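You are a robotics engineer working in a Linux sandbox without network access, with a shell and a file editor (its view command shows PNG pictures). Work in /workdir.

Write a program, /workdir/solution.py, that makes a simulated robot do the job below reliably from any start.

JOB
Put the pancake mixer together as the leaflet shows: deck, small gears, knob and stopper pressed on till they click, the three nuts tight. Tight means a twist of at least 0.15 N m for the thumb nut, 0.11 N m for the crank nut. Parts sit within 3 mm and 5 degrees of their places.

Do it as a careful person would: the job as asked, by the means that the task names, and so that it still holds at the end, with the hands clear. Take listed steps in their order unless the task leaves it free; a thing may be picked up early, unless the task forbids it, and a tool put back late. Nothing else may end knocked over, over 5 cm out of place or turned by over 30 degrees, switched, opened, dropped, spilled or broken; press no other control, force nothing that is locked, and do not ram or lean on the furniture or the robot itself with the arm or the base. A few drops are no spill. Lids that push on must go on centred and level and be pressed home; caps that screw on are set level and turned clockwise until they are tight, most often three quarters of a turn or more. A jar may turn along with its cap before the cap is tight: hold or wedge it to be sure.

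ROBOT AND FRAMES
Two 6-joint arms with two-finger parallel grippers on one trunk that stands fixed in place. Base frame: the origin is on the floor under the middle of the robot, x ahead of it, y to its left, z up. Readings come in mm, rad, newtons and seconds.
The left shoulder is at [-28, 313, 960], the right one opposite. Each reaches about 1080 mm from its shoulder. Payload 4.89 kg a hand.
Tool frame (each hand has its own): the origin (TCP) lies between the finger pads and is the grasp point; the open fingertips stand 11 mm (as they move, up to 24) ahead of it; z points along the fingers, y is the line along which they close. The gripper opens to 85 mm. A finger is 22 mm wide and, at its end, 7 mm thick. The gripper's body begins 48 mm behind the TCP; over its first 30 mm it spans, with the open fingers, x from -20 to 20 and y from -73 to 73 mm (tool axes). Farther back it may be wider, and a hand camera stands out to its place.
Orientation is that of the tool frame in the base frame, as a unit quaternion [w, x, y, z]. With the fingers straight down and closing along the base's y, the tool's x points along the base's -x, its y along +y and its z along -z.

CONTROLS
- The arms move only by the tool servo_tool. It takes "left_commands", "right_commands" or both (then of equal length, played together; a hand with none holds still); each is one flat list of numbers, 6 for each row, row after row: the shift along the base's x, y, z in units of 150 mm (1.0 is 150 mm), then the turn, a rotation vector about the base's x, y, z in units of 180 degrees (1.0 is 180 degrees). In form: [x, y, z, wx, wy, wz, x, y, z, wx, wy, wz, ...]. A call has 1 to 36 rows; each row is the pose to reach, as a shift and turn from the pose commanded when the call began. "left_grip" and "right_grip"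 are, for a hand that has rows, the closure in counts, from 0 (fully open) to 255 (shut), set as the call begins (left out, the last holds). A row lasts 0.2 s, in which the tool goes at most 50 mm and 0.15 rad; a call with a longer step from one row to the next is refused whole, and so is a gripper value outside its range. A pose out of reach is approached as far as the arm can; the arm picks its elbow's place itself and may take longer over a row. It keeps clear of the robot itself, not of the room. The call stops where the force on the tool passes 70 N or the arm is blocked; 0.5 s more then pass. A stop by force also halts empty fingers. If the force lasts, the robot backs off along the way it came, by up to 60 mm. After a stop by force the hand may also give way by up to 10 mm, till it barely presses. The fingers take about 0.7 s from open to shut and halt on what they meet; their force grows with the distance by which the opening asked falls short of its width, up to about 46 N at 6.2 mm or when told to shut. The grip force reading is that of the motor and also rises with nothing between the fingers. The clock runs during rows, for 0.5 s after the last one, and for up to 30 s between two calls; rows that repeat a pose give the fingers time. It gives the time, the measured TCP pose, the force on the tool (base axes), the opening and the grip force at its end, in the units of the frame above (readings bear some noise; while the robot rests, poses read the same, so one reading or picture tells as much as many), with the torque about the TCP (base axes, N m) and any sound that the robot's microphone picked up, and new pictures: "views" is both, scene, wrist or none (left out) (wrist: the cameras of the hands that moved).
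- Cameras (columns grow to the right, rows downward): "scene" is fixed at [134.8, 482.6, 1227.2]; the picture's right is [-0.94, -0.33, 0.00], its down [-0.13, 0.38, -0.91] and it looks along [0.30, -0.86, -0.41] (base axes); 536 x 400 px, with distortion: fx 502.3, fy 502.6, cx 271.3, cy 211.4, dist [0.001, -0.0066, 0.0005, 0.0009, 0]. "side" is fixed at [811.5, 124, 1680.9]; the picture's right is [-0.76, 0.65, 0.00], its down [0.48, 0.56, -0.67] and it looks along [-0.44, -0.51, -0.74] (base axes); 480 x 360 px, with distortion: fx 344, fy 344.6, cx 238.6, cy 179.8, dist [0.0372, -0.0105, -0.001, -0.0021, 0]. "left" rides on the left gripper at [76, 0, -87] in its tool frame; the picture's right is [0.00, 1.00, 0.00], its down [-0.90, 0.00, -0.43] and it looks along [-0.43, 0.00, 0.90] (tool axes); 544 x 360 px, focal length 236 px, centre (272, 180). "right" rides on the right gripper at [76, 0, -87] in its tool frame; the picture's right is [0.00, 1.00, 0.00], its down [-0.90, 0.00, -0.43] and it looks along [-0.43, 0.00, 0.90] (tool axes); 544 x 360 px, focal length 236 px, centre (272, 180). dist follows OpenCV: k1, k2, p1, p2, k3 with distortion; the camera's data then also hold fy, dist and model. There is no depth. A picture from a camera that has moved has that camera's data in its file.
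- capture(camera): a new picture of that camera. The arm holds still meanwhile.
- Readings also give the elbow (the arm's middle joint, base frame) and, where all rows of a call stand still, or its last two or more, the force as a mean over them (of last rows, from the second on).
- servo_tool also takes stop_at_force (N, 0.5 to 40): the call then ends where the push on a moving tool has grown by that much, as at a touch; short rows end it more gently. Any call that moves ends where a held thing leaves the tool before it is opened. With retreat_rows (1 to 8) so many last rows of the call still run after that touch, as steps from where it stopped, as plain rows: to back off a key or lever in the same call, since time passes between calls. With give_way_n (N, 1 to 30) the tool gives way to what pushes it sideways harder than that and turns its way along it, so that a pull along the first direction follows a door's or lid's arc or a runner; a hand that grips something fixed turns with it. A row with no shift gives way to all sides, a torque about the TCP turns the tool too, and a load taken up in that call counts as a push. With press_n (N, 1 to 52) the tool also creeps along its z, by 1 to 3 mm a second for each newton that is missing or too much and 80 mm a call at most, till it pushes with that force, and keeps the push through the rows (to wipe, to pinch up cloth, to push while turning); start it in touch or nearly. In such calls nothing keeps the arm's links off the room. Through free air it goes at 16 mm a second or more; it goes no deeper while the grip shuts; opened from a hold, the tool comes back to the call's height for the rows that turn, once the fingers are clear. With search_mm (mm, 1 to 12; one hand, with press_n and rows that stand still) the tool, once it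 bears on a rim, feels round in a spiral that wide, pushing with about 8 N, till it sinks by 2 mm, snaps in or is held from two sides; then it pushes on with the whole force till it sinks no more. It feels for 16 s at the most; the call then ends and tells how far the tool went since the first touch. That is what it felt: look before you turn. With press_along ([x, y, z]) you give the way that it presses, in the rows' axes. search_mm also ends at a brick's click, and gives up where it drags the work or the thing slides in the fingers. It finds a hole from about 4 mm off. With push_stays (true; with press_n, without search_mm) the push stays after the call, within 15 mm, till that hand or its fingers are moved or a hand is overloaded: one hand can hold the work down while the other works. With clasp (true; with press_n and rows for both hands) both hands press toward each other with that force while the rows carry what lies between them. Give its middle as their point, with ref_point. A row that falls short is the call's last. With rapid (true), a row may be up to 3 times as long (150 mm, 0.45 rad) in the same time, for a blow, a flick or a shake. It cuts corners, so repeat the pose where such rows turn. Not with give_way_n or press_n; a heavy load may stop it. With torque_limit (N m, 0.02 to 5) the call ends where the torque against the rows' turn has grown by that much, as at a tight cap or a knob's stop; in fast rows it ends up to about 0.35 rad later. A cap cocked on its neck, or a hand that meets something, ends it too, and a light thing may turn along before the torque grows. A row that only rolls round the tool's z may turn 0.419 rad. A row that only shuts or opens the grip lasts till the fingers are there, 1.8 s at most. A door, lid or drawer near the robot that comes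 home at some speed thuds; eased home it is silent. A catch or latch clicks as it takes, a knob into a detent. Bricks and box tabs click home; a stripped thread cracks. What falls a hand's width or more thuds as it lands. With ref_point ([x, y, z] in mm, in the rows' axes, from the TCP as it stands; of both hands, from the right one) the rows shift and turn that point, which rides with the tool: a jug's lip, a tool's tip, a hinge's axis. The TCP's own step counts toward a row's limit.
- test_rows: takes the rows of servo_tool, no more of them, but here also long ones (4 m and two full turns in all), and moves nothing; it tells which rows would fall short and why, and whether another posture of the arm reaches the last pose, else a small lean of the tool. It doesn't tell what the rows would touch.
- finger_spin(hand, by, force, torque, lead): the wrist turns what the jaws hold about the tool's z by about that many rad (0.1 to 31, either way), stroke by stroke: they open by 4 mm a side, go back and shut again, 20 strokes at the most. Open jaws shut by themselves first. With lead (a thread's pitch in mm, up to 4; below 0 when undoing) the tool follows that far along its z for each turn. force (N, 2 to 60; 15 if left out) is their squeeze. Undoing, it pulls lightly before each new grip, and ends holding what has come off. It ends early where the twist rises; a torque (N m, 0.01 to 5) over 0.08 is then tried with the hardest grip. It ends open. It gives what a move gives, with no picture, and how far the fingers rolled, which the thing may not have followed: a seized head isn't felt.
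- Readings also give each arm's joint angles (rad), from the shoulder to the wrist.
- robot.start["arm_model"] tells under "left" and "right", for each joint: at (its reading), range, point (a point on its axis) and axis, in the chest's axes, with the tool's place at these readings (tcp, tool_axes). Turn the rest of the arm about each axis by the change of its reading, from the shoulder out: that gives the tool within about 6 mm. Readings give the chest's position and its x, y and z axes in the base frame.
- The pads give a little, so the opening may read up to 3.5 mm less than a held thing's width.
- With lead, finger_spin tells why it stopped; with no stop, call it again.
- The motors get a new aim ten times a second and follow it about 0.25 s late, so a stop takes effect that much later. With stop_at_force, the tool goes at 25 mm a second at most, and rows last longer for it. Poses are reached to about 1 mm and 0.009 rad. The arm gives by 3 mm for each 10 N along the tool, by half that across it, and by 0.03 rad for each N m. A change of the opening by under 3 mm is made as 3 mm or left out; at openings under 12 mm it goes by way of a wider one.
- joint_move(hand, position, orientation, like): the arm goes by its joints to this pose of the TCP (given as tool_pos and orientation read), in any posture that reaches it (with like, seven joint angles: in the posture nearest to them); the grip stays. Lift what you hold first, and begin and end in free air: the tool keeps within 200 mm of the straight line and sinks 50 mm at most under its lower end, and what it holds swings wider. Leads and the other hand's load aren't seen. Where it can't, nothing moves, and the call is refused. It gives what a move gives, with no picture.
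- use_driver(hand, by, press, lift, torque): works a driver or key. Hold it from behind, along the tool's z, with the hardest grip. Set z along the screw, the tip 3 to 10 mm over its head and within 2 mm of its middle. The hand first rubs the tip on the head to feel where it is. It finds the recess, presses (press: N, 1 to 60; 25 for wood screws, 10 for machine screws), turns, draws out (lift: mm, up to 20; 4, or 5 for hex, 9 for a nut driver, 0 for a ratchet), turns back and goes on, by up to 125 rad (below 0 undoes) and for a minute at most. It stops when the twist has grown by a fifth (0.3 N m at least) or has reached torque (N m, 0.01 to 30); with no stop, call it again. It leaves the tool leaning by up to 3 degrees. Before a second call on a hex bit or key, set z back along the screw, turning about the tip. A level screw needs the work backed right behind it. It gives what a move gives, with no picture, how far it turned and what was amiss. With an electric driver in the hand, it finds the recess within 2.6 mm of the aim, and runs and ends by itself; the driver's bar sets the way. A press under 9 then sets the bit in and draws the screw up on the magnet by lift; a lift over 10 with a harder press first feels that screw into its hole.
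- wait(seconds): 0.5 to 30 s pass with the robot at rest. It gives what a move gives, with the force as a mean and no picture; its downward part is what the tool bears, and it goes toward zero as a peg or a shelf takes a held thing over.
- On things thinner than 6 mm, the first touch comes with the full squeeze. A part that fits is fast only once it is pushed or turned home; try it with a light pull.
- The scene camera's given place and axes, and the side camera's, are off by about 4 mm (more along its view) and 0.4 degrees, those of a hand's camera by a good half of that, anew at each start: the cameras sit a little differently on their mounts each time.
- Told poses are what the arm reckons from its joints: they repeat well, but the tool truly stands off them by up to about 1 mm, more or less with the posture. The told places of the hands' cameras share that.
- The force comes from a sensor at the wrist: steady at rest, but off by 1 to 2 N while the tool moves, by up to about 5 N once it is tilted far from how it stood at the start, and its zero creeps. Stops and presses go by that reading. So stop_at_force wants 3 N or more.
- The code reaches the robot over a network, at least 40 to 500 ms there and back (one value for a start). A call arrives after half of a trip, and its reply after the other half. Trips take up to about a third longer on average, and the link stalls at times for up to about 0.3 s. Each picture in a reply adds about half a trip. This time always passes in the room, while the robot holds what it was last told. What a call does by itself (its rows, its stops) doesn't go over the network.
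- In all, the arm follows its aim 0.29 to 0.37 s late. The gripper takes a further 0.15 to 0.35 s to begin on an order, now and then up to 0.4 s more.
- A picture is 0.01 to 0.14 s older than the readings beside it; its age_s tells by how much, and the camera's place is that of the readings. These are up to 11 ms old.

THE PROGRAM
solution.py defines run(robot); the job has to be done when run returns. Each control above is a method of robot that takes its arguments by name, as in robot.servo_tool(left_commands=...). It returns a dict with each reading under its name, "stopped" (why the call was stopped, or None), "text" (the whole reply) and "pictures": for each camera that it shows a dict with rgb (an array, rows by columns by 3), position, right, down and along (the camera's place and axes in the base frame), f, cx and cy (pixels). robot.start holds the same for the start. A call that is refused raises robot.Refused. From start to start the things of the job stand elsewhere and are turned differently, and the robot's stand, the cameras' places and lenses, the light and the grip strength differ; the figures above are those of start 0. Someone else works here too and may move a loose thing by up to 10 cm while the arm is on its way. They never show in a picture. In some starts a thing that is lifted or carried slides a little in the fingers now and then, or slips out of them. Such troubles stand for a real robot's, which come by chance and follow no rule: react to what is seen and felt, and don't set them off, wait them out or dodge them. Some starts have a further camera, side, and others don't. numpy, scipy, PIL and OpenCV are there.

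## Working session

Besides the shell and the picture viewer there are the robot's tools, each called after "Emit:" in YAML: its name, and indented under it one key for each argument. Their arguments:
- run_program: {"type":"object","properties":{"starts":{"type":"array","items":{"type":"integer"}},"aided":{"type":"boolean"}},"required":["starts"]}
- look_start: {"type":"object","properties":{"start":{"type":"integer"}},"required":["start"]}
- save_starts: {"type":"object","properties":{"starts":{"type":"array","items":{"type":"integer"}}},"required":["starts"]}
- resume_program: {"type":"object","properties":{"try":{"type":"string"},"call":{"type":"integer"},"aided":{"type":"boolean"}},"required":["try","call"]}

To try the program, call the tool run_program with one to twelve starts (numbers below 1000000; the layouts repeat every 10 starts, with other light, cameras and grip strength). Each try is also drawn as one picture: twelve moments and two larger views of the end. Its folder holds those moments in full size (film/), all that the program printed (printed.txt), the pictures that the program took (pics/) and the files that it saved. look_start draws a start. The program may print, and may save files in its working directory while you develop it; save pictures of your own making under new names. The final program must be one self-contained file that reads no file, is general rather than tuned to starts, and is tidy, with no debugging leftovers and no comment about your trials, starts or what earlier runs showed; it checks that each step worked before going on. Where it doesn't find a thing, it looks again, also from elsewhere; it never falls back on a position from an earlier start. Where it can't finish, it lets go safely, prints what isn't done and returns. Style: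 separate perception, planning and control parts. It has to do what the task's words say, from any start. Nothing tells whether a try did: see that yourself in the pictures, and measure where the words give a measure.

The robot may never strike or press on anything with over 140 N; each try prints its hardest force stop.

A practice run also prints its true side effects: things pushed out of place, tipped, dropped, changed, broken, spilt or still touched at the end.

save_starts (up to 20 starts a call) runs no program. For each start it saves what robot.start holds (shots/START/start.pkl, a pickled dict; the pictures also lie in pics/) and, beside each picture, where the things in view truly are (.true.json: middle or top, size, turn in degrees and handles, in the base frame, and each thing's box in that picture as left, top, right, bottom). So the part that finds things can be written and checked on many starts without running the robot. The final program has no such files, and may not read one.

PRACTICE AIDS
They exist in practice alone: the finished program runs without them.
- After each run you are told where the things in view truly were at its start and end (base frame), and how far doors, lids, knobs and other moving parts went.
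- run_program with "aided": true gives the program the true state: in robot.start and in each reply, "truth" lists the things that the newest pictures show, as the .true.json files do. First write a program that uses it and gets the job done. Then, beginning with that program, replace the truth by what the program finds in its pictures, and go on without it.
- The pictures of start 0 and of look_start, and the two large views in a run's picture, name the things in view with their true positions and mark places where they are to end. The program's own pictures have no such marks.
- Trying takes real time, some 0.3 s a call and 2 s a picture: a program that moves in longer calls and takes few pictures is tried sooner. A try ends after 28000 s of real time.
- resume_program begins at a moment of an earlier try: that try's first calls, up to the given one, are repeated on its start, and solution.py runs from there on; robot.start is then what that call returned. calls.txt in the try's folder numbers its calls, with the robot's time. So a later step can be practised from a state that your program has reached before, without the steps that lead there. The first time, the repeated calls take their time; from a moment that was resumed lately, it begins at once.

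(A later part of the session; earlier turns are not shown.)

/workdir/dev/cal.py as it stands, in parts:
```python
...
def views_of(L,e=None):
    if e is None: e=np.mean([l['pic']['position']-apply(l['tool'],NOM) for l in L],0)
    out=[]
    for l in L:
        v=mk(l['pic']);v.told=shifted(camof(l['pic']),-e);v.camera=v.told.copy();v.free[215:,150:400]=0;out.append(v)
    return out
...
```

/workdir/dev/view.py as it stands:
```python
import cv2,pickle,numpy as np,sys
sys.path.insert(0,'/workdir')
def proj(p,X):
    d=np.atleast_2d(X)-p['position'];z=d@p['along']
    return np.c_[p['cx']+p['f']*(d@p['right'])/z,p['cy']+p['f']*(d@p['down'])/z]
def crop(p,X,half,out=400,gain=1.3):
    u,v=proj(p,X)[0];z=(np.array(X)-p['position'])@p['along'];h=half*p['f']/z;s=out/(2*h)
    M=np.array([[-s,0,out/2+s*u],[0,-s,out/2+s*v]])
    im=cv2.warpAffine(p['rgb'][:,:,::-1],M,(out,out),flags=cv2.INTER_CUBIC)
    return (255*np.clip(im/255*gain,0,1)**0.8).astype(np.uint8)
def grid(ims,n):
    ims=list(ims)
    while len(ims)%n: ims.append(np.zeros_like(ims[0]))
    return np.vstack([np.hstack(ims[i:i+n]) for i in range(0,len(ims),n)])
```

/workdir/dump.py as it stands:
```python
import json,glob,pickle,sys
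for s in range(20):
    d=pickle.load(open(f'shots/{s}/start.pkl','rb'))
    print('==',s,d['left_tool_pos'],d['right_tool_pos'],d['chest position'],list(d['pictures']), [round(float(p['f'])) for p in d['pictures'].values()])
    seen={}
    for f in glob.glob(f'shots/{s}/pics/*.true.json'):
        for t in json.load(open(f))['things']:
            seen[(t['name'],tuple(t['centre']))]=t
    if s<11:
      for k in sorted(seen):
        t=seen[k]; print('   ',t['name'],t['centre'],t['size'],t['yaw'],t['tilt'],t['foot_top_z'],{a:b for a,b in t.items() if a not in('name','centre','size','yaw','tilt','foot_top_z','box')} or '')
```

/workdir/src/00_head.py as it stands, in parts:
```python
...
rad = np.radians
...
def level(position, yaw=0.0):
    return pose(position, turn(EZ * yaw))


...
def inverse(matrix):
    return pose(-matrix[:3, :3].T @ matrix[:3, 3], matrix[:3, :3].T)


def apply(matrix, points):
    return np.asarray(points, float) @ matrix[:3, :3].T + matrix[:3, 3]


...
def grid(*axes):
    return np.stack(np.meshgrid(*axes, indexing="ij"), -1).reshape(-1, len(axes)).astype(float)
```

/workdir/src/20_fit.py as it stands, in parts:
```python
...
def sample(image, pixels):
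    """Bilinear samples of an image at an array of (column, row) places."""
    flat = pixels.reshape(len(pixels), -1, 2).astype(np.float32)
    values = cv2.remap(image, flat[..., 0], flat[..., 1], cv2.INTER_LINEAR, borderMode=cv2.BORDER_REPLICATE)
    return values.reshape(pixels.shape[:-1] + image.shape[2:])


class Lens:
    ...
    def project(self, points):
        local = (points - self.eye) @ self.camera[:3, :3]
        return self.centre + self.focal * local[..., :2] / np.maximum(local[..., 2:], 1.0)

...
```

```bash
cd /workdir; cat dev/e4.py; python3 dump.py
```

```text
import pickle,time
def rd(r,h='right'):
    q=r[h+'_orientation'];return pose(r[h+'_tool_pos'],Rotation.from_quat([q[1],q[2],q[3],q[0]]).as_matrix())
class H:
    def __init__(s,robot):
        s.r=robot;s.last=robot.start;s.k=Kinematics(robot.start);s.log=[]
    @property
    def T(s): return rd(s.last)
    def go(s,T,grip=None,hold=1,**kw):
        P=s.k.path(s.T,T);P+=[P[-1]]*hold
        while P:
            o=s.T;n=min(len(P),18);rows=[np.r_[(p[:3,3]-o[:3,3])/150,turn_between(o,p)/np.pi] for p in P[:n]];P=P[n:]
            a={} if grip is None else {'right_grip':grip}
            s.last=s.r.servo_tool(right_commands=[float(x) for x in np.concatenate(rows)],**a,**kw)
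            if s.last['stopped']: print('STOP',s.last['stopped']);return
            if 'reach' in s.last['text']: print('SHORT',np.round(T[:3,3]),[l for l in s.last['text'].split('\n') if 'reach' in l]);return
    def shot(s,n):
        r=s.r.capture(camera='right');s.log.append(dict(name=n,pic=r['pictures']['right'],tool=s.T,opening=s.last['right_opening'],truth=r.get('truth'),q=s.last['right_joint angles']));return r
def park(robot):
    o=rd(robot.start,'left')[:3,3];t=np.array([380,560,1180.]);a=o+[0,0,max(0,1120-o[2])]
    pts=[o+(a-o)*i/3 for i in (1,2,3)]+[a+(t-a)*i/18 for i in range(1,19)]
    r=robot.servo_tool(left_commands=[float(x) for p in pts for x in np.r_[(p-o)/150,0,0,0]]);print(r['stopped'],r['left_tool_pos'],r['left_elbow']);return r
def run(robot):
    h=H(robot);h.last=park(robot);k=h.k;print(vars(k))
    things={}
    def see(r):
        for t in r['truth']: things[(t['name'],tuple(t['centre']))]=t
    see(robot.start)
    h.go(shifted(h.T,[0,0,1130-h.T[2,3]]))
    for b in [-50,-10,30,60]:
        h.go(k.tool(k.base+heading(rad(b))*470+[0,0,170],-EZ,0.0 -0.29));see(h.shot('survey'))
    boards=[t for t in things.values() if t['name']=='plastic board']
    for t in boards:
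        c=np.array(t['centre']);f=unit(np.r_[(c-k.base)[:2],0]);s=np.cross(EZ,f)
        for lat in (-110,110):
            p=c+f*-10+s*lat;p[2]=1030
            while not k.solve(k.tool(p,-EZ,-.2))[0]: p+=10*f*(-1 if np.linalg.norm((p-k.base)[:2])>500 else 1)
            h.go(k.tool(p,-EZ,-.2));see(h.shot('board'))
    L=[t for t in things.values() if t['name'] not in('plastic board','leaflet','cruet stand') and 'box' not in t['name'] and 'tea' not in t['name']]
    print([t['name'] for t in things.values()])
    leaf=[t for t in things.values() if t['name']=='leaflet'][0]
    def clear(p):
        z=790
        for t in L:
            if np.hypot(*(np.array(t['centre'][:2])-p[:2]))<t['size'][0]/2+95: z=max(z,t['foot_top_z'][1]+28)
        q=apply(inverse(level(leaf['centre'],rad(leaf['yaw']))),p)
        if abs(q[0])<210+100: z=max(z,740+(q[1]+96+45)*1.4)
        return z
    for t in sorted(L,key=lambda t:t['centre'][1]):
        c=np.array(t['centre']);f=unit(np.r_[(c-k.base)[:2],0]);s=np.cross(EZ,f)
        for i,(fw,lat) in enumerate([(65,-80),(65,80),(-35,0)]):
            p=c+f*fw+s*lat;d=-EZ;n=0
            while True:
                p[2]=max(clear(p),t['foot_top_z'][1]+60+(40 if t['size'][0]>150 else 0))
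                roll=-np.arcsin(134/np.linalg.norm((p-k.base)[:2]))
                if k.solve(k.tool(p,d,roll))[0] and p[2]<1000 or n>40: break
                far=np.linalg.norm((p-k.base)[:2])>480
                p+=8*f*(-1 if far else 1);n+=1
                if far and np.linalg.norm((p-k.base)[:2])>880: d=unit(-EZ+f*min(.5,n*.04))
            T=k.tool(p,d,roll);z=max(h.T[2,3],p[2],900 if i==0 else 0)
            if z>h.T[2,3]+3:h.go(shifted(h.T,[0,0,z-h.T[2,3]]),hold=0)
            if z>p[2]+3:h.go(shifted(T,[0,0,z-p[2]]),hold=0)
            h.go(T);h.shot(t['name']);h.log[-1]['thing']=t
    pickle.dump(dict(log=h.log,things=list(things.values()),start={a:b for a,b in robot.start.items()}),open('log.pkl','wb'))
== 0 [466.0, -88.1, 1074.0] [207.6, -923.2, 1107.9] [0.1, -0.1, 960.0] ['scene', 'right', 'left', 'side'] [502, 236, 236, 344]
    crank arm [507.0, -861.0, 762.0] [80.0, 30.0, 28.0] -92.0 12 [740.0, 784.0] 
    crank knob [481.0, -749.0, 764.0] [27.0, 27.0, 31.0] 135.0 0 [749.0, 780.0] 
    crank nut [462.0, -591.0, 757.0] [27.0, 26.0, 16.0] 17.0 0 [749.0, 764.0] 
    filler stopper [461.0, -257.0, 760.0] [32.0, 32.0, 23.0] -154.0 0 [749.0, 772.0] 
    gear cover [346.0, -622.0, 767.0] [168.0, 76.0, 36.0] -135.0 0 [749.0, 785.0] 
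    gear deck [528.0, -71.0, 785.0] [174.0, 174.0, 73.0] 63.0 5 [737.0, 832.0] 
    large gear wheel [544.0, -244.0, 774.0] [59.0, 59.0, 50.0] 21.0 0 [749.0, 799.0] 
    mixer bowl [429.0, -407.0, 792.0] [174.0, 174.0, 105.0] -101.0 0 [740.0, 845.0] 
    plastic board [438.0, -147.0, 744.0] [270.0, 250.0, 9.0] -94.0 0 [740.0, 749.0] 
    small gear [342.0, -14.0, 755.0] [23.0, 23.0, 12.0] -117.0 0 [749.0, 761.0] 
    small gear [355.0, -129.0, 755.0] [23.0, 23.0, 12.0] 115.0 0 [749.0, 761.0] 
    thumb nut [401.0, -820.0, 757.0] [24.0, 23.0, 16.0] -27.0 0 [749.0, 764.0] 
    thumb nut [417.0, -756.0, 757.0] [24.0, 23.0, 16.0] 124.0 0 [749.0, 764.0] 
    wire beater [344.0, -844.0, 802.0] [36.0, 36.0, 106.0] -84.0 0 [749.0, 855.0] 
    wire beater [624.0, -718.0, 756.0] [36.0, 36.0, 106.0] -82.0 86 [731.0, 780.0] 
== 1 [559.0, -40.7, 1082.3] [207.8, -920.7, 1020.3] [0.1, -0.0, 960.0] ['scene', 'right', 'left', 'side'] [561, 236, 236, 479]
    crank arm [508.0, -943.0, 763.0] [80.0, 30.0, 28.0] -64.0 0 [749.0, 777.0] 
    crank knob [588.0, -906.0, 752.0] [27.0, 27.0, 31.0] -84.0 80 [731.0, 774.0] 
    crank nut [573.0, -859.0, 753.0] [27.0, 26.0, 16.0] 160.0 30 [738.0, 768.0] 
    filler stopper [497.0, -279.0, 760.0] [32.0, 32.0, 23.0] -133.0 0 [749.0, 772.0] 
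    gear cover [356.0, -875.0, 767.0] [168.0, 76.0, 36.0] -77.0 0 [749.0, 785.0] 
    gear deck [510.0, -129.0, 785.0] [174.0, 174.0, 73.0] 61.0 0 [749.0, 822.0] 
    large gear wheel [322.0, -330.0, 774.0] [59.0, 59.0, 50.0] -145.0 0 [749.0, 799.0] 
    mixer bowl [467.0, -539.0, 792.0] [174.0, 174.0, 105.0] 174.0 0 [740.0, 845.0] 
    plastic board [439.0, -820.0, 762.0] [270.0, 250.0, 45.0] -90.0 0 [740.0, 785.0] 
    plastic board [446.0, -232.0, 744.0] [270.0, 250.0, 9.0] -99.0 0 [740.0, 749.0] 
    small gear [356.0, -177.0, 755.0] [23.0, 23.0, 12.0] -99.0 0 [749.0, 761.0] 
    small gear [424.0, -298.0, 755.0] [23.0, 23.0, 12.0] 149.0 0 [749.0, 761.0] 
    thumb nut [382.0, -686.0, 757.0] [24.0, 23.0, 16.0] 97.0 0 [749.0, 764.0] 
    thumb nut [556.0, -704.0, 757.0] [24.0, 23.0, 16.0] -6.0 0 [749.0, 764.0] 
    wire beater [336.0, -728.0, 802.0] [36.0, 36.0, 106.0] -97.0 0 [749.0, 855.0] 
    wire beater [529.0, -795.0, 802.0] [36.0, 36.0, 106.0] -90.0 0 [749.0, 855.0] 
== 2 [465.8, -90.4, 1059.0] [394.6, -450.9, 1043.4] [0.1, 0.3, 960.2] ['scene', 'right', 'left', 'side'] [543, 236, 236, 465]
    crank arm [442.0, -920.0, 758.0] [80.0, 30.0, 28.0] 2.0 23 [738.0, 778.0] 
    crank knob [503.0, -639.0, 764.0] [27.0, 27.0, 31.0] -57.0 0 [749.0, 780.0] 
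    crank nut [545.0, -718.0, 757.0] [27.0, 26.0, 16.0] 41.0 0 [749.0, 764.0] 
    filler stopper [512.0, -262.0, 760.0] [32.0, 32.0, 23.0] -4.0 0 [749.0, 772.0] 
    gear cover [402.0, -732.0, 767.0] [168.0, 76.0, 36.0] -86.0 0 [749.0, 785.0] 
    gear deck [560.0, -136.0, 785.0] [174.0, 174.0, 73.0] -93.0 0 [749.0, 822.0] 
    large gear wheel [363.0, -284.0, 769.0] [59.0, 59.0, 50.0] 55.0 24 [732.0, 807.0] 
    mixer bowl [528.0, -470.0, 792.0] [174.0, 174.0, 105.0] -166.0 0 [740.0, 845.0] 
    plastic board [483.0, -767.0, 762.0] [270.0, 250.0, 45.0] -86.0 0 [740.0, 785.0] 
    plastic board [512.0, -155.0, 744.0] [270.0, 250.0, 9.0] -96.0 0 [740.0, 749.0] 
    small gear [382.0, -83.0, 751.0] [23.0, 23.0, 12.0] -96.0 90 [737.0, 765.0] 
    small gear [447.0, -262.0, 755.0] [23.0, 23.0, 12.0] -92.0 0 [749.0, 761.0] 
    thumb nut [472.0, -736.0, 757.0] [24.0, 23.0, 16.0] 62.0 0 [749.0, 764.0] 
    thumb nut [605.0, -737.0, 757.0] [24.0, 23.0, 16.0] -92.0 0 [749.0, 764.0] 
    wire beater [551.0, -955.0, 756.0] [36.0, 36.0, 106.0] -5.0 87 [731.0, 780.0] 
    wire beater [672.0, -833.0, 756.0] [36.0, 36.0, 106.0] -89.0 86 [727.0, 785.0] 
== 3 [466.1, -89.6, 1064.4] [332.3, -511.2, 1118.8] [0.0, -0.0, 960.0] ['scene', 'right', 'left', 'side'] [561, 236, 236, 429]
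    crank arm [490.0, -862.0, 762.0] [80.0, 30.0, 28.0] 77.0 12 [739.0, 784.0] 
    crank knob [635.0, -721.0, 753.0] [27.0, 27.0, 31.0] -104.0 79 [732.0, 774.0] 
    crank nut [503.0, -697.0, 757.0] [27.0, 26.0, 16.0] 65.0 0 [749.0, 764.0] 
    filler stopper [446.0, -136.0, 760.0] [32.0, 32.0, 23.0] 25.0 0 [749.0, 772.0] 
    gear cover [363.0, -632.0, 764.0] [168.0, 76.0, 36.0] -90.0 7 [739.0, 790.0] 
    gear deck [522.0, -3.0, 784.0] [174.0, 174.0, 73.0] -15.0 6 [737.0, 831.0] 
    large gear wheel [394.0, -295.0, 765.0] [59.0, 59.0, 50.0] -24.0 0 [740.0, 790.0] 
    mixer bowl [577.0, -442.0, 792.0] [174.0, 174.0, 105.0] -2.0 0 [740.0, 845.0] 
    plastic board [471.0, -143.0, 744.0] [270.0, 250.0, 9.0] -96.0 0 [740.0, 749.0] 
    small gear [370.0, -8.0, 755.0] [23.0, 23.0, 12.0] 81.0 0 [749.0, 761.0] 
    small gear [377.0, -191.0, 755.0] [23.0, 23.0, 12.0] 78.0 0 [749.0, 761.0] 
    thumb nut [436.0, -636.0, 757.0] [24.0, 23.0, 16.0] -9.0 0 [749.0, 764.0] 
    thumb nut [445.0, -728.0, 757.0] [24.0, 23.0, 16.0] -123.0 0 [749.0, 764.0] 
    wire beater [579.0, -620.0, 802.0] [36.0, 36.0, 106.0] -90.0 0 [749.0, 855.0] 
    wire beater [677.0, -820.0, 756.0] [36.0, 36.0, 106.0] 102.0 86 [727.0, 785.0] 
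== 4 [473.9, -27.7, 1098.5] [350.6, -892.2, 1063.1] [0.1, -0.3, 960.1] ['scene', 'right', 'left', 'side'] [520, 236, 236, 405]
    crank arm [639.0, -767.0, 763.0] [80.0, 30.0, 28.0] 167.0 0 [749.0, 777.0] 
    crank knob [688.0, -861.0, 752.0] [27.0, 27.0, 31.0] 93.0 80 [731.0, 774.0] 
    crank nut [487.0, -863.0, 753.0] [27.0, 26.0, 16.0] 77.0 30 [739.0, 768.0] 
    filler stopper [630.0, -229.0, 760.0] [32.0, 32.0, 23.0] -7.0 0 [749.0, 772.0] 
    gear cover [436.0, -701.0, 767.0] [168.0, 76.0, 36.0] -173.0 0 [749.0, 785.0] 
    gear deck [667.0, -78.0, 783.0] [174.0, 174.0, 73.0] -102.0 5 [736.0, 829.0] 
    large gear wheel [517.0, -278.0, 774.0] [59.0, 59.0, 50.0] 159.0 0 [749.0, 799.0] 
    mixer bowl [532.0, -438.0, 792.0] [174.0, 174.0, 105.0] -102.0 0 [740.0, 845.0] 
    plastic board [539.0, -720.0, 762.0] [270.0, 250.0, 45.0] -90.0 0 [740.0, 785.0] 
    plastic board [539.0, -149.0, 744.0] [270.0, 250.0, 9.0] -98.0 0 [740.0, 749.0] 
    small gear [424.0, -7.0, 751.0] [23.0, 23.0, 12.0] 59.0 35 [737.0, 765.0] 
    small gear [522.0, -175.0, 755.0] [23.0, 23.0, 12.0] -121.0 0 [749.0, 761.0] 
    thumb nut [560.0, -681.0, 757.0] [24.0, 23.0, 16.0] 139.0 0 [749.0, 764.0] 
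    thumb nut [561.0, -576.0, 751.0] [24.0, 23.0, 16.0] -3.0 49 [737.0, 765.0] 
    wire beater [417.0, -835.0, 802.0] [36.0, 36.0, 106.0] 58.0 0 [749.0, 855.0] 
    wire beater [680.0, -705.0, 793.0] [36.0, 36.0, 106.0] -67.0 0 [740.0, 846.0] 
== 5 [555.3, -76.4, 1019.4] [438.5, -504.2, 1075.5] [-0.1, -0.2, 960.0] ['scene', 'right', 'left', 'side'] [561, 236, 236, 479]
    crank arm [620.0, -883.0, 763.0] [80.0, 30.0, 28.0] 160.0 0 [749.0, 777.0] 
    crank knob [718.0, -806.0, 764.0] [27.0, 27.0, 31.0] -6.0 0 [749.0, 780.0] 
    crank nut [530.0, -913.0, 753.0] [27.0, 26.0, 16.0] 27.0 30 [738.0, 768.0] 
    filler stopper [522.0, -230.0, 756.0] [32.0, 32.0, 23.0] 50.0 47 [732.0, 780.0] 
    gear cover [566.0, -755.0, 767.0] [168.0, 76.0, 36.0] -83.0 0 [749.0, 785.0] 
    gear deck [774.0, -99.0, 783.0] [174.0, 174.0, 73.0] 174.0 5 [736.0, 829.0] 
    large gear wheel [516.0, -309.0, 769.0] [59.0, 59.0, 50.0] 162.0 21 [732.0, 806.0] 
    mixer bowl [609.0, -483.0, 792.0] [174.0, 174.0, 105.0] 163.0 0 [740.0, 845.0] 
    plastic board [654.0, -190.0, 744.0] [270.0, 250.0, 9.0] -88.0 0 [740.0, 749.0] 
    small gear [521.0, -171.0, 751.0] [23.0, 23.0, 12.0] -37.0 38 [737.0, 766.0] 
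    small gear [552.0, -94.0, 755.0] [23.0, 23.0, 12.0] -88.0 0 [749.0, 761.0] 
    thumb nut [623.0, -676.0, 757.0] [24.0, 23.0, 16.0] 82.0 0 [749.0, 764.0] 
    thumb nut [759.0, -883.0, 757.0] [24.0, 23.0, 16.0] 56.0 0 [749.0, 764.0] 
    wire beater [662.0, -756.0, 802.0] [36.0, 36.0, 106.0] 154.0 0 [749.0, 855.0] 
    wire beater [819.0, -699.0, 756.0] [36.0, 36.0, 106.0] 120.0 87 [728.0, 784.0] 
== 6 [469.3, -69.4, 1098.7] [207.9, -916.5, 1056.5] [0.1, -0.0, 960.1] ['scene', 'right', 'left', 'side'] [561, 236, 236, 338]
    crank arm [457.0, -870.0, 763.0] [80.0, 30.0, 28.0] -90.0 0 [749.0, 777.0] 
    crank knob [461.0, -790.0, 764.0] [27.0, 27.0, 31.0] -145.0 0 [749.0, 780.0] 
    crank nut [307.0, -926.0, 753.0] [27.0, 26.0, 16.0] 26.0 31 [738.0, 769.0] 
    filler stopper [326.0, -265.0, 760.0] [32.0, 32.0, 23.0] 135.0 0 [749.0, 772.0] 
    gear cover [358.0, -754.0, 767.0] [168.0, 76.0, 36.0] 95.0 0 [749.0, 785.0] 
    gear deck [501.0, -250.0, 785.0] [174.0, 174.0, 73.0] 171.0 0 [749.0, 822.0] 
    large gear wheel [359.0, -350.0, 774.0] [59.0, 59.0, 50.0] -89.0 0 [749.0, 799.0] 
    mixer bowl [402.0, -555.0, 792.0] [174.0, 174.0, 105.0] -174.0 0 [740.0, 845.0] 
    plastic board [439.0, -820.0, 762.0] [270.0, 250.0, 45.0] -90.0 0 [740.0, 785.0] 
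    plastic board [441.0, -253.0, 744.0] [270.0, 250.0, 9.0] -89.0 0 [740.0, 749.0] 
    small gear [312.0, -117.0, 751.0] [23.0, 23.0, 12.0] -17.0 35 [737.0, 765.0] 
    small gear [453.0, -401.0, 751.0] [23.0, 23.0, 12.0] -179.0 90 [737.0, 765.0] 
    thumb nut [518.0, -838.0, 757.0] [24.0, 23.0, 16.0] 179.0 0 [749.0, 764.0] 
    thumb nut [574.0, -896.0, 750.0] [24.0, 23.0, 16.0] 62.0 18 [737.0, 762.0] 
    wire beater [463.0, -951.0, 802.0] [36.0, 36.0, 106.0] -75.0 0 [749.0, 855.0] 
    wire beater [629.0, -778.0, 756.0] [36.0, 36.0, 106.0] 97.0 86 [731.0, 780.0] 
== 7 [555.5, -73.7, 1080.9] [360.6, -479.8, 1014.2] [-0.0, 0.0, 960.0] ['scene', 'right', 'left', 'side'] [509, 236, 236, 290]
    crank arm [477.0, -815.0, 763.0] [80.0, 30.0, 28.0] -86.0 0 [749.0, 777.0] 
    crank knob [462.0, -715.0, 764.0] [27.0, 27.0, 31.0] 102.0 0 [749.0, 780.0] 
    crank nut [338.0, -912.0, 754.0] [27.0, 26.0, 16.0] -8.0 35 [737.0, 770.0] 
    filler stopper [526.0, -270.0, 760.0] [32.0, 32.0, 23.0] 162.0 0 [749.0, 772.0] 
    gear cover [375.0, -731.0, 767.0] [168.0, 76.0, 36.0] -86.0 0 [749.0, 785.0] 
    gear deck [499.0, -80.0, 785.0] [174.0, 174.0, 73.0] 31.0 0 [749.0, 822.0] 
    large gear wheel [315.0, -261.0, 774.0] [59.0, 59.0, 50.0] -102.0 0 [749.0, 799.0] 
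    mixer bowl [412.0, -462.0, 792.0] [174.0, 174.0, 105.0] 132.0 0 [740.0, 845.0] 
    plastic board [444.0, -166.0, 744.0] [270.0, 250.0, 9.0] -93.0 0 [740.0, 749.0] 
    plastic board [456.0, -766.0, 762.0] [270.0, 250.0, 45.0] -86.0 0 [740.0, 785.0] 
    small gear [309.0, -192.0, 751.0] [23.0, 23.0, 12.0] 0.0 36 [739.0, 763.0] 
    small gear [421.0, -274.0, 755.0] [23.0, 23.0, 12.0] 72.0 0 [749.0, 761.0] 
    thumb nut [436.0, -892.0, 757.0] [24.0, 23.0, 16.0] -51.0 0 [749.0, 764.0] 
    thumb nut [555.0, -799.0, 757.0] [24.0, 23.0, 16.0] -133.0 0 [749.0, 764.0] 
    wire beater [482.0, -644.0, 802.0] [36.0, 36.0, 106.0] 128.0 0 [749.0, 855.0] 
    wire beater [565.0, -703.0, 802.0] [36.0, 36.0, 106.0] 91.0 0 [749.0, 855.0] 
== 8 [556.5, -70.6, 1049.7] [207.2, -916.0, 1020.0] [0.0, 0.0, 960.0] ['scene', 'right', 'left', 'side'] [255, 236, 236, 431]
    crank arm [511.0, -913.0, 763.0] [80.0, 30.0, 28.0] 167.0 0 [749.0, 777.0] 
    crank knob [544.0, -822.0, 764.0] [27.0, 27.0, 31.0] 25.0 0 [749.0, 780.0] 
    crank nut [366.0, -891.0, 757.0] [27.0, 26.0, 16.0] -163.0 0 [749.0, 764.0] 
    filler stopper [593.0, -342.0, 756.0] [32.0, 32.0, 23.0] -177.0 36 [736.0, 776.0] 
    gear cover [425.0, -733.0, 767.0] [168.0, 76.0, 36.0] -97.0 0 [749.0, 785.0] 
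    gear deck [532.0, -111.0, 785.0] [174.0, 174.0, 73.0] -159.0 0 [749.0, 822.0] 
    large gear wheel [424.0, -290.0, 774.0] [59.0, 59.0, 50.0] 160.0 0 [749.0, 799.0] 
    mixer bowl [484.0, -484.0, 792.0] [174.0, 174.0, 105.0] 97.0 0 [740.0, 845.0] 
    plastic board [483.0, -191.0, 744.0] [270.0, 250.0, 9.0] -93.0 0 [740.0, 749.0] 
    plastic board [498.0, -781.0, 762.0] [270.0, 250.0, 45.0] -97.0 0 [740.0, 785.0] 
    small gear [335.0, -142.0, 746.0] [23.0, 23.0, 12.0] 38.0 180 [740.0, 752.0] 
    small gear [496.0, -280.0, 755.0] [23.0, 23.0, 12.0] 100.0 0 [749.0, 761.0] 
    thumb nut [512.0, -771.0, 757.0] [24.0, 23.0, 16.0] 26.0 0 [749.0, 764.0] 
    thumb nut [594.0, -895.0, 757.0] [24.0, 23.0, 16.0] -169.0 0 [749.0, 764.0] 
    wire beater [489.0, -844.0, 802.0] [36.0, 36.0, 106.0] -86.0 0 [749.0, 855.0] 
    wire beater [599.0, -692.0, 802.0] [36.0, 36.0, 106.0] -97.0 0 [749.0, 855.0] 
== 9 [544.8, 132.1, 1113.7] [602.2, -345.6, 1031.9] [-0.3, 0.0, 960.1] ['scene', 'right', 'left', 'side'] [561, 236, 236, 406]
    crank arm [1076.0, -327.0, 763.0] [80.0, 30.0, 28.0] 124.0 0 [749.0, 777.0] 
    crank knob [901.0, -441.0, 764.0] [27.0, 27.0, 31.0] 19.0 0 [749.0, 780.0] 
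    crank nut [1017.0, -393.0, 757.0] [27.0, 26.0, 16.0] -40.0 0 [749.0, 764.0] 
    filler stopper [496.0, 16.0, 760.0] [32.0, 32.0, 23.0] -166.0 0 [749.0, 772.0] 
    gear cover [813.0, -320.0, 767.0] [168.0, 76.0, 36.0] 108.0 0 [749.0, 785.0] 
    gear deck [484.0, 211.0, 785.0] [174.0, 174.0, 73.0] -149.0 0 [749.0, 822.0] 
    large gear wheel [704.0, 119.0, 769.0] [59.0, 59.0, 50.0] 154.0 20 [732.0, 806.0] 
    mixer bowl [726.0, -105.0, 792.0] [174.0, 174.0, 105.0] -31.0 0 [740.0, 845.0] 
    plastic board [523.0, 98.0, 744.0] [270.0, 250.0, 9.0] -45.0 0 [740.0, 749.0] 
    plastic board [926.0, -305.0, 762.0] [270.0, 250.0, 45.0] -45.0 0 [740.0, 785.0] 
    small gear [348.0, 84.0, 751.0] [23.0, 23.0, 12.0] -114.0 35 [738.0, 764.0] 
    small gear [601.0, 16.0, 755.0] [23.0, 23.0, 12.0] -124.0 0 [749.0, 761.0] 
    thumb nut [937.0, -482.0, 757.0] [24.0, 23.0, 16.0] -117.0 0 [749.0, 764.0] 
    thumb nut [969.0, -287.0, 757.0] [24.0, 23.0, 16.0] -14.0 0 [749.0, 764.0] 
    wire beater [948.0, -408.0, 802.0] [36.0, 36.0, 106.0] -79.0 0 [749.0, 855.0] 
    wire beater [995.0, -173.0, 793.0] [36.0, 36.0, 106.0] 85.0 0 [740.0, 846.0] 
== 10 [560.8, -17.3, 1092.9] [207.6, -922.0, 1026.0] [-0.0, -0.1, 959.8] ['scene', 'right', 'left', 'side'] [496, 236, 236, 410]
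    crank arm [507.0, -861.0, 762.0] [80.0, 30.0, 28.0] -92.0 12 [740.0, 784.0] 
    crank knob [481.0, -749.0, 764.0] [27.0, 27.0, 31.0] 135.0 0 [749.0, 780.0] 
    crank nut [462.0, -591.0, 757.0] [27.0, 26.0, 16.0] 17.0 0 [749.0, 764.0] 
    filler stopper [461.0, -257.0, 760.0] [32.0, 32.0, 23.0] -154.0 0 [749.0, 772.0] 
    gear cover [346.0, -622.0, 767.0] [168.0, 76.0, 36.0] -135.0 0 [749.0, 785.0] 
    gear deck [528.0, -71.0, 785.0] [174.0, 174.0, 73.0] 63.0 5 [737.0, 832.0] 
    large gear wheel [544.0, -244.0, 774.0] [59.0, 59.0, 50.0] 21.0 0 [749.0, 799.0] 
    mixer bowl [429.0, -407.0, 792.0] [174.0, 174.0, 105.0] -101.0 0 [740.0, 845.0] 
    plastic board [438.0, -147.0, 744.0] [270.0, 250.0, 9.0] -94.0 0 [740.0, 749.0] 
    plastic board [439.0, -720.0, 762.0] [270.0, 250.0, 45.0] -90.0 0 [740.0, 785.0] 
    small gear [342.0, -14.0, 755.0] [23.0, 23.0, 12.0] -117.0 0 [749.0, 761.0] 
    small gear [355.0, -129.0, 755.0] [23.0, 23.0, 12.0] 115.0 0 [749.0, 761.0] 
    thumb nut [401.0, -820.0, 757.0] [24.0, 23.0, 16.0] -27.0 0 [749.0, 764.0] 
    thumb nut [417.0, -756.0, 757.0] [24.0, 23.0, 16.0] 124.0 0 [749.0, 764.0] 
    wire beater [344.0, -844.0, 802.0] [36.0, 36.0, 106.0] -84.0 0 [749.0, 855.0] 
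    wire beater [624.0, -718.0, 756.0] [36.0, 36.0, 106.0] -82.0 86 [731.0, 780.0] 
== 11 [381.9, -68.4, 1085.3] [207.0, -923.7, 1026.1] [-0.1, 0.1, 960.1] ['scene', 'right', 'left', 'side'] [542, 236, 236, 479]
== 12 [559.6, -29.9, 1024.3] [351.3, -892.7, 1096.1] [0.1, -0.0, 960.1] ['scene', 'right', 'left', 'side'] [454, 236, 236, 479]
== 13 [557.8, -54.9, 1025.1] [316.1, -788.7, 1018.8] [0.1, -0.1, 960.2] ['scene', 'right', 'left', 'side'] [556, 236, 236, 445]
== 14 [553.9, -85.2, 1015.2] [349.6, -900.3, 1028.3] [0.0, -0.1, 960.0] ['scene', 'right', 'left', 'side'] [546, 236, 236, 334]
== 15 [560.2, -8.2, 1038.3] [350.8, -891.0, 1089.3] [-0.0, -0.1, 960.0] ['scene', 'right', 'left', 'side'] [561, 236, 236, 444]
== 16 [470.4, -58.8, 1120.5] [364.7, -502.7, 1043.4] [-0.2, -0.1, 959.9] ['scene', 'right', 'left', 'side'] [494, 236, 236, 479]
== 17 [557.9, -58.0, 1034.3] [207.0, -923.3, 1025.2] [-0.0, 0.1, 960.2] ['scene', 'right', 'left', 'side'] [561, 236, 236, 442]
== 18 [560.7, -1.8, 1093.0] [417.4, -495.3, 1081.5] [-0.1, 0.1, 959.8] ['scene', 'right', 'left', 'side'] [535, 236, 236, 408]
== 19 [609.7, 116.1, 1068.4] [580.2, -365.3, 1047.3] [0.0, 0.1, 960.2] ['scene', 'right', 'left', 'side'] [561, 236, 236, 402]
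```

```bash
cd /workdir/dev; cat > t4.py <<'E'
from dims import *
d=pickle.load(open(f'/workdir/data/d{sys.argv[1]}.pkl','rb'))
L=[l for l in d['log'] if l['name'] in('survey','board')]
cv2.imwrite('/workdir/tmp/a.png',V.grid([l['pic']['rgb'][:,:,::-1] for l in L],3))
for t in d['things']:
    if t['name'] in('leaflet','plastic board') or t['name'] not in S: print(t)
E
python3 t4.py 2; cat t3.py; cat ../data/../dev/cal2.py
```

```text
{'name': 'plastic board', 'centre': [512.0, -155.0, 744.0], 'size': [270.0, 250.0, 9.0], 'yaw': -96.0, 'tilt': 0, 'foot_top_z': [740.0, 749.0]}
{'name': 'plastic board', 'centre': [483.0, -767.0, 762.0], 'size': [270.0, 250.0, 45.0], 'yaw': -86.0, 'tilt': 0, 'foot_top_z': [740.0, 785.0]}
{'name': 'leaflet', 'centre': [803.0, -498.0, 873.0], 'size': [420.0, 193.0, 265.0], 'yaw': -96.0, 'tilt': 0, 'foot_top_z': [740.0, 1005.0]}
from cal import *
cal=pickle.load(open('/workdir/data/cal.pkl','rb'))
st={}
for s in range(10):
    d=pickle.load(open(f'/workdir/data/d{s}.pkl','rb'));L=d['log'];vs=views_of(L)
    def white(v):
        px=v.image[:215][::3,::3].reshape(-1,3);m=px.min(1);a,b=np.percentile(m,[80,95]);return np.median(px[(m>=a)&(m<=b)],0)
    W=np.array([white(v) for v,l in zip(vs,L)]);w=np.median(W[:6]/W[:6].mean(1,keepdims=True),0)
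    print(s,w,'levels',np.round(W.mean(1)[:8]),np.percentile(W.mean(1),[0,10,50,90,100]).round())
    for v,l,wv in zip(vs,L,W):
        n=l['name']
        if n not in S or l['thing']['tilt'] or not any(u['name']==n and u['centre']==l['thing']['centre'] for u in l['truth']): continue
        t=l['thing'];sh=S[n];T=level([0,0,0],rad(t['yaw']));T=shifted(T,t['centre']-apply(T,sh.middle));m=np.zeros(v.free.shape,np.uint8)
        for hl,ti in zip(sh.hulls,sh.tinted):
            if ti: cv2.fillConvexPoly(m,cv2.convexHull(np.int32(v.project(apply(T,hl)))),1)
        inn=(cv2.erode(m,np.ones((9,9)))>0)&(v.free>0);ring=(cv2.dilate(m,np.ones((41,41)))>0)&(cv2.dilate(m,np.ones((9,9)))==0)&(v.free>0)
        for key,mm in((n,inn),('ring',ring)):
            px=v.image[mm]/w;px=px[::max(1,len(px)//300)]+4
            f=np.c_[np.log(px[:,0]/px[:,1]),np.log(px[:,2]/px[:,1]),px.mean(1)/np.median(W.mean(1)),px.mean(1)/wv.mean()]
            if key=='ring':
                st.setdefault('board',[]).append(f[f[:,1]-f[:,0]>.25]);st.setdefault('table',[]).append(f[(np.abs(f[:,1]-f[:,0])<.2)&(np.abs(f[:,0])<.15)])
            else: st.setdefault(key,[]).append(f)
for n,f in st.items():
    f=np.vstack(f);print('%-17s'%n,*[np.percentile(f[:,i],[2,10,50,90,98]) for i in range(4)])
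from cal import *
import os
names=sys.argv[1:]
cases={n:[] for n in S};cal={}
if os.path.exists('/workdir/data/cal.pkl'): cal=pickle.load(open('/workdir/data/cal.pkl','rb'))
for s in range(10):
    d=pickle.load(open(f'/workdir/data/d{s}.pkl','rb'));L=d['log'];vs=views_of(L)
    X=cal.get(s,np.eye(4))
    for v in vs: v.camera=v.told@X
    items=[];nm=[]
    for name in S:
        idx=[i for i,l in enumerate(L) if l['name']==name]
        for i in range(0,len(idx),3):
            t=L[idx[i]]['thing']
            if t['tilt'] or not any(u['name']==name and u['centre']==t['centre'] for u in L[idx[i+2]]['truth']):continue
            w=[vs[j] for j in idx[i:i+3]];q,T=start_fit(name,t,w);items.append([S[name],T,w]);nm.append((name,t))
    good=[it for it,(n,t) in zip(items,nm) if n in('gear deck','filler stopper','small gear','crank knob','crank arm','large gear wheel','gear cover')]
    X=bundle(good,X,reaches=(3,2,2),zprior=1e4);cal[s]=X;print(s,show(X))
    for v in vs: v.camera=v.told@X
    for (sh,T,w),(n,t) in zip(items,nm):
        T=refine(sh,T,w,reaches=(3,2));cases[n].append((T,w,quality(sh,T,w),np.r_[apply(T,sh.middle)-t['centre'],T[2,3]-t['foot_top_z'][0],np.degrees(tilt_of(T))]))
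    for v,l in zip(vs,L):
        if l['name'] in('survey','board'): v.image=None
pickle.dump(cal,open('/workdir/data/cal.pkl','wb'))
ims=[]
for n,c in cases.items():
    if names and not any(a in n for a in names): continue
    E=np.array([k[3] for k in c]);print(n,len(c),'q',np.round([k[2] for k in c],2),'err',np.round(np.median(E,0),1),np.round(E.std(0),1))
    dimfit(S[n],[k[:2] for k in c])
    T,w=max(c,key=lambda k:k[2])[:2];ims+=[draw(S[n],T,v,S[n].radius*1.15,400) for v in w[1:]]
cv2.imwrite('/workdir/tmp/a.png',V.grid(ims,4))
```

View /workdir/tmp/a.png

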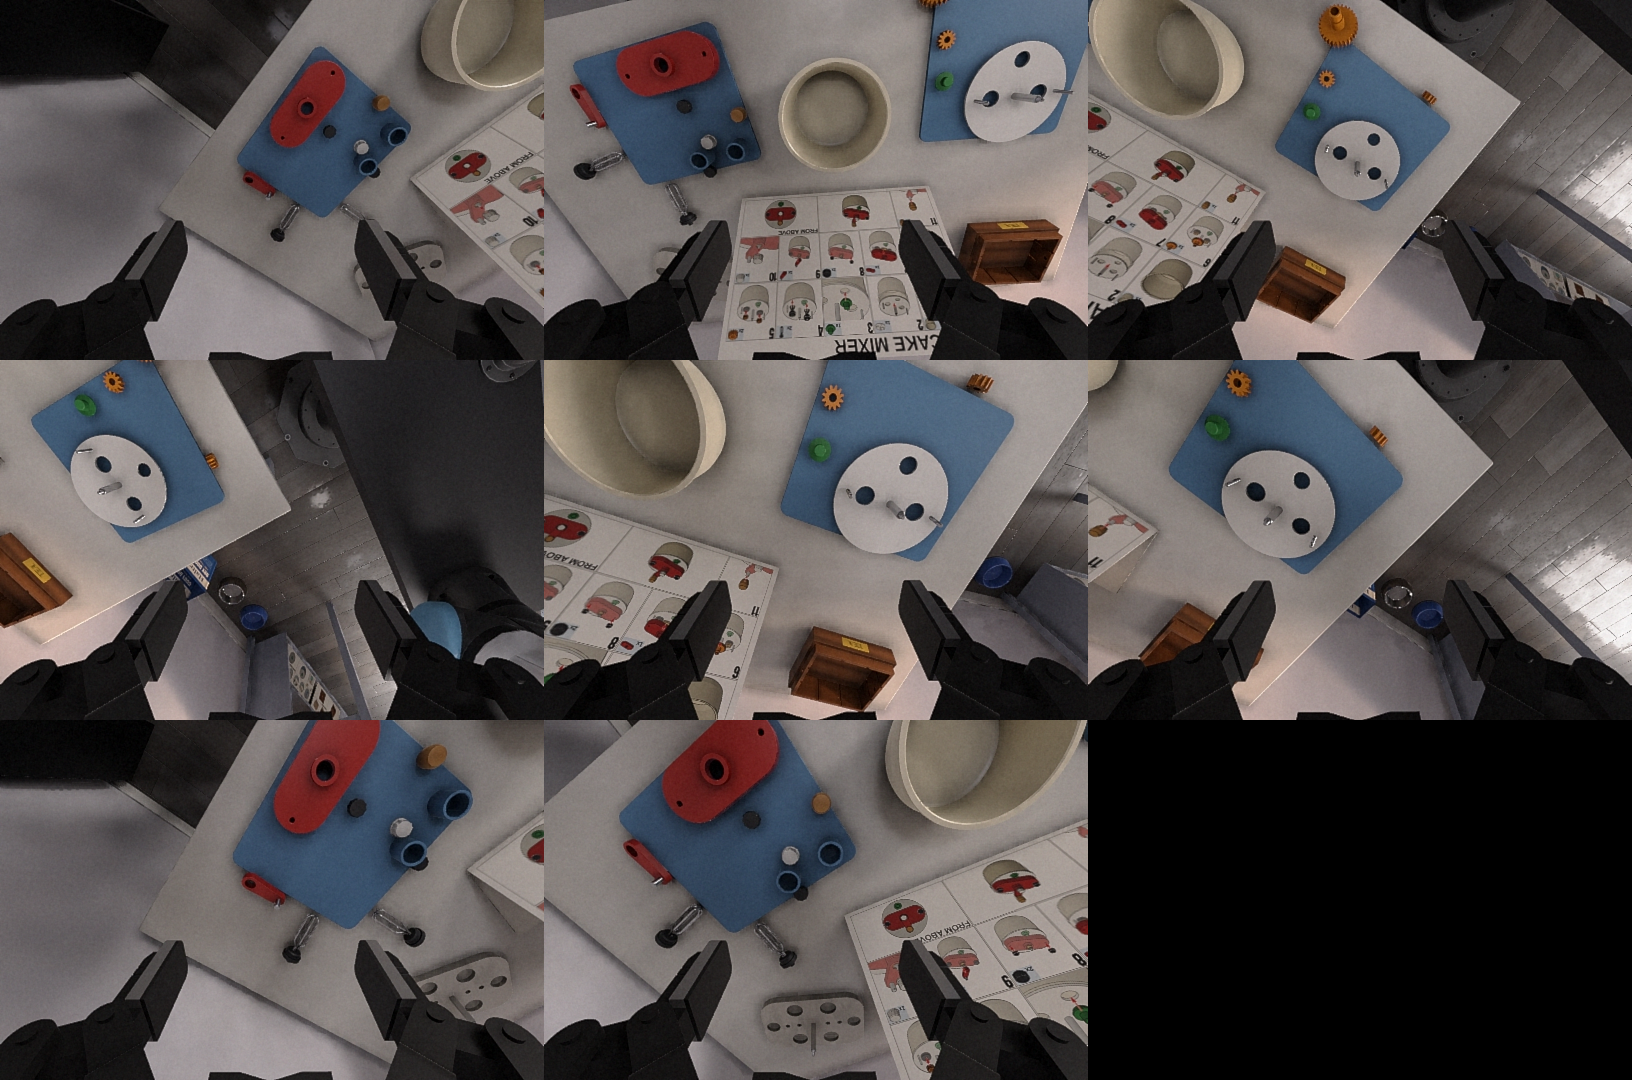

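```bash
cd /workdir/dev; cat > t5.py <<'E'
from cal import *
cal=pickle.load(open('/workdir/data/cal.pkl','rb'))
ims=[];cups=[]
for s in range(10):
    d=pickle.load(open(f'/workdir/data/d{s}.pkl','rb'));L=d['log'];vs=views_of(L)
    for v in vs: v.camera=v.told@cal[s];v.free[215:]=0;v.free[215:350,205:340]=1
    b=[t for t in d['things'] if t['name']=='mixer bowl'][0];lf=[t for t in d['things'] if t['name']=='leaflet'][0]
    bs=[t for t in d['things'] if t['name']=='plastic board']
    F=level([*b['centre'][:2],745],rad(-45 if s==9 else -92))
    P=apply(F,np.c_[grid(np.arange(420,-330,-2.5),np.arange(-700,700,2.5))[:,::-1],np.zeros(300*560)]).reshape(300,560,3)
    st=[]
    for v,l in zip(vs,L):
        if l['name'] in('survey','board'):
            px=v.project(P);im=sample(v.image,px)/v.floor/4;im[sample(v.free,px)<.99]=np.nan;st.append(im)
    m=np.nan_to_num(np.nanmedian(st,0));ims.append((np.clip(m*.8,0,1)[:,:,::-1]*255).astype(np.uint8))
    print(s,[(t['name'],apply(inverse(F),t['centre']).round(),t['size']) for t in d['things'] if t['name'] not in S])
cv2.imwrite('/workdir/tmp/a.png',V.grid(ims,3))
E
python3 t5.py 2>&1 | grep -v Warn
```

```text
  m=np.nan_to_num(np.nanmedian(st,0));ims.append((np.clip(m*.8,0,1)[:,:,::-1]*255).astype(np.uint8))
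0 [('plastic board', array([-260.,   -0.,   -1.]), [270.0, 250.0, 9.0]), ('plastic board', array([312.,  21.,  17.]), [270.0, 250.0, 45.0]), ('leaflet', array([ 40., 273., 128.]), [420.0, 193.0, 265.0])]
1 [('plastic board', array([282., -18.,  17.]), [270.0, 250.0, 45.0]), ('plastic board', array([-306.,  -32.,   -1.]), [270.0, 250.0, 9.0]), ('leaflet', array([-18., 273., 128.]), [420.0, 193.0, 265.0])]
2 [('plastic board', array([-314.,  -27.,   -1.]), [270.0, 250.0, 9.0]), ('plastic board', array([298., -35.,  17.]), [270.0, 250.0, 45.0]), ('leaflet', array([ 18., 276., 128.]), [420.0, 193.0, 265.0])]
3 [('plastic board', array([-295., -116.,   -1.]), [270.0, 250.0, 9.0]), ('plastic board', array([281., -78.,  17.]), [270.0, 250.0, 45.0]), ('leaflet', array([ -8., 217., 128.]), [420.0, 193.0, 265.0])]
4 [('plastic board', array([-289.,   -3.,   -1.]), [270.0, 250.0, 9.0]), ('plastic board', array([282.,  17.,  17.]), [270.0, 250.0, 45.0]), ('leaflet', array([ 17., 320., 128.]), [420.0, 193.0, 265.0])]
5 [('plastic board', array([-294.,   35.,   -1.]), [270.0, 250.0, 9.0]), ('leaflet', array([-49., 316., 128.]), [420.0, 193.0, 265.0])]
6 [('plastic board', array([-303.,   28.,   -1.]), [270.0, 250.0, 9.0]), ('plastic board', array([264.,  46.,  17.]), [270.0, 250.0, 45.0]), ('leaflet', array([-35., 324., 128.]), [420.0, 193.0, 265.0])]
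7 [('plastic board', array([-297.,   22.,   -1.]), [270.0, 250.0, 9.0]), ('plastic board', array([302.,  55.,  17.]), [270.0, 250.0, 45.0]), ('leaflet', array([ 20., 321., 128.]), [420.0, 193.0, 265.0])]
8 [('plastic board', array([-293.,  -11.,   -1.]), [270.0, 250.0, 9.0]), ('plastic board', array([296.,  24.,  17.]), [270.0, 250.0, 45.0]), ('leaflet', array([-47., 315., 128.]), [420.0, 193.0, 265.0])]
9 [('plastic board', array([-287.,   -0.,   -1.]), [270.0, 250.0, 9.0]), ('plastic board', array([283.,   0.,  17.]), [270.0, 250.0, 45.0]), ('leaflet', array([-52., 289., 128.]), [420.0, 193.0, 265.0])]
```

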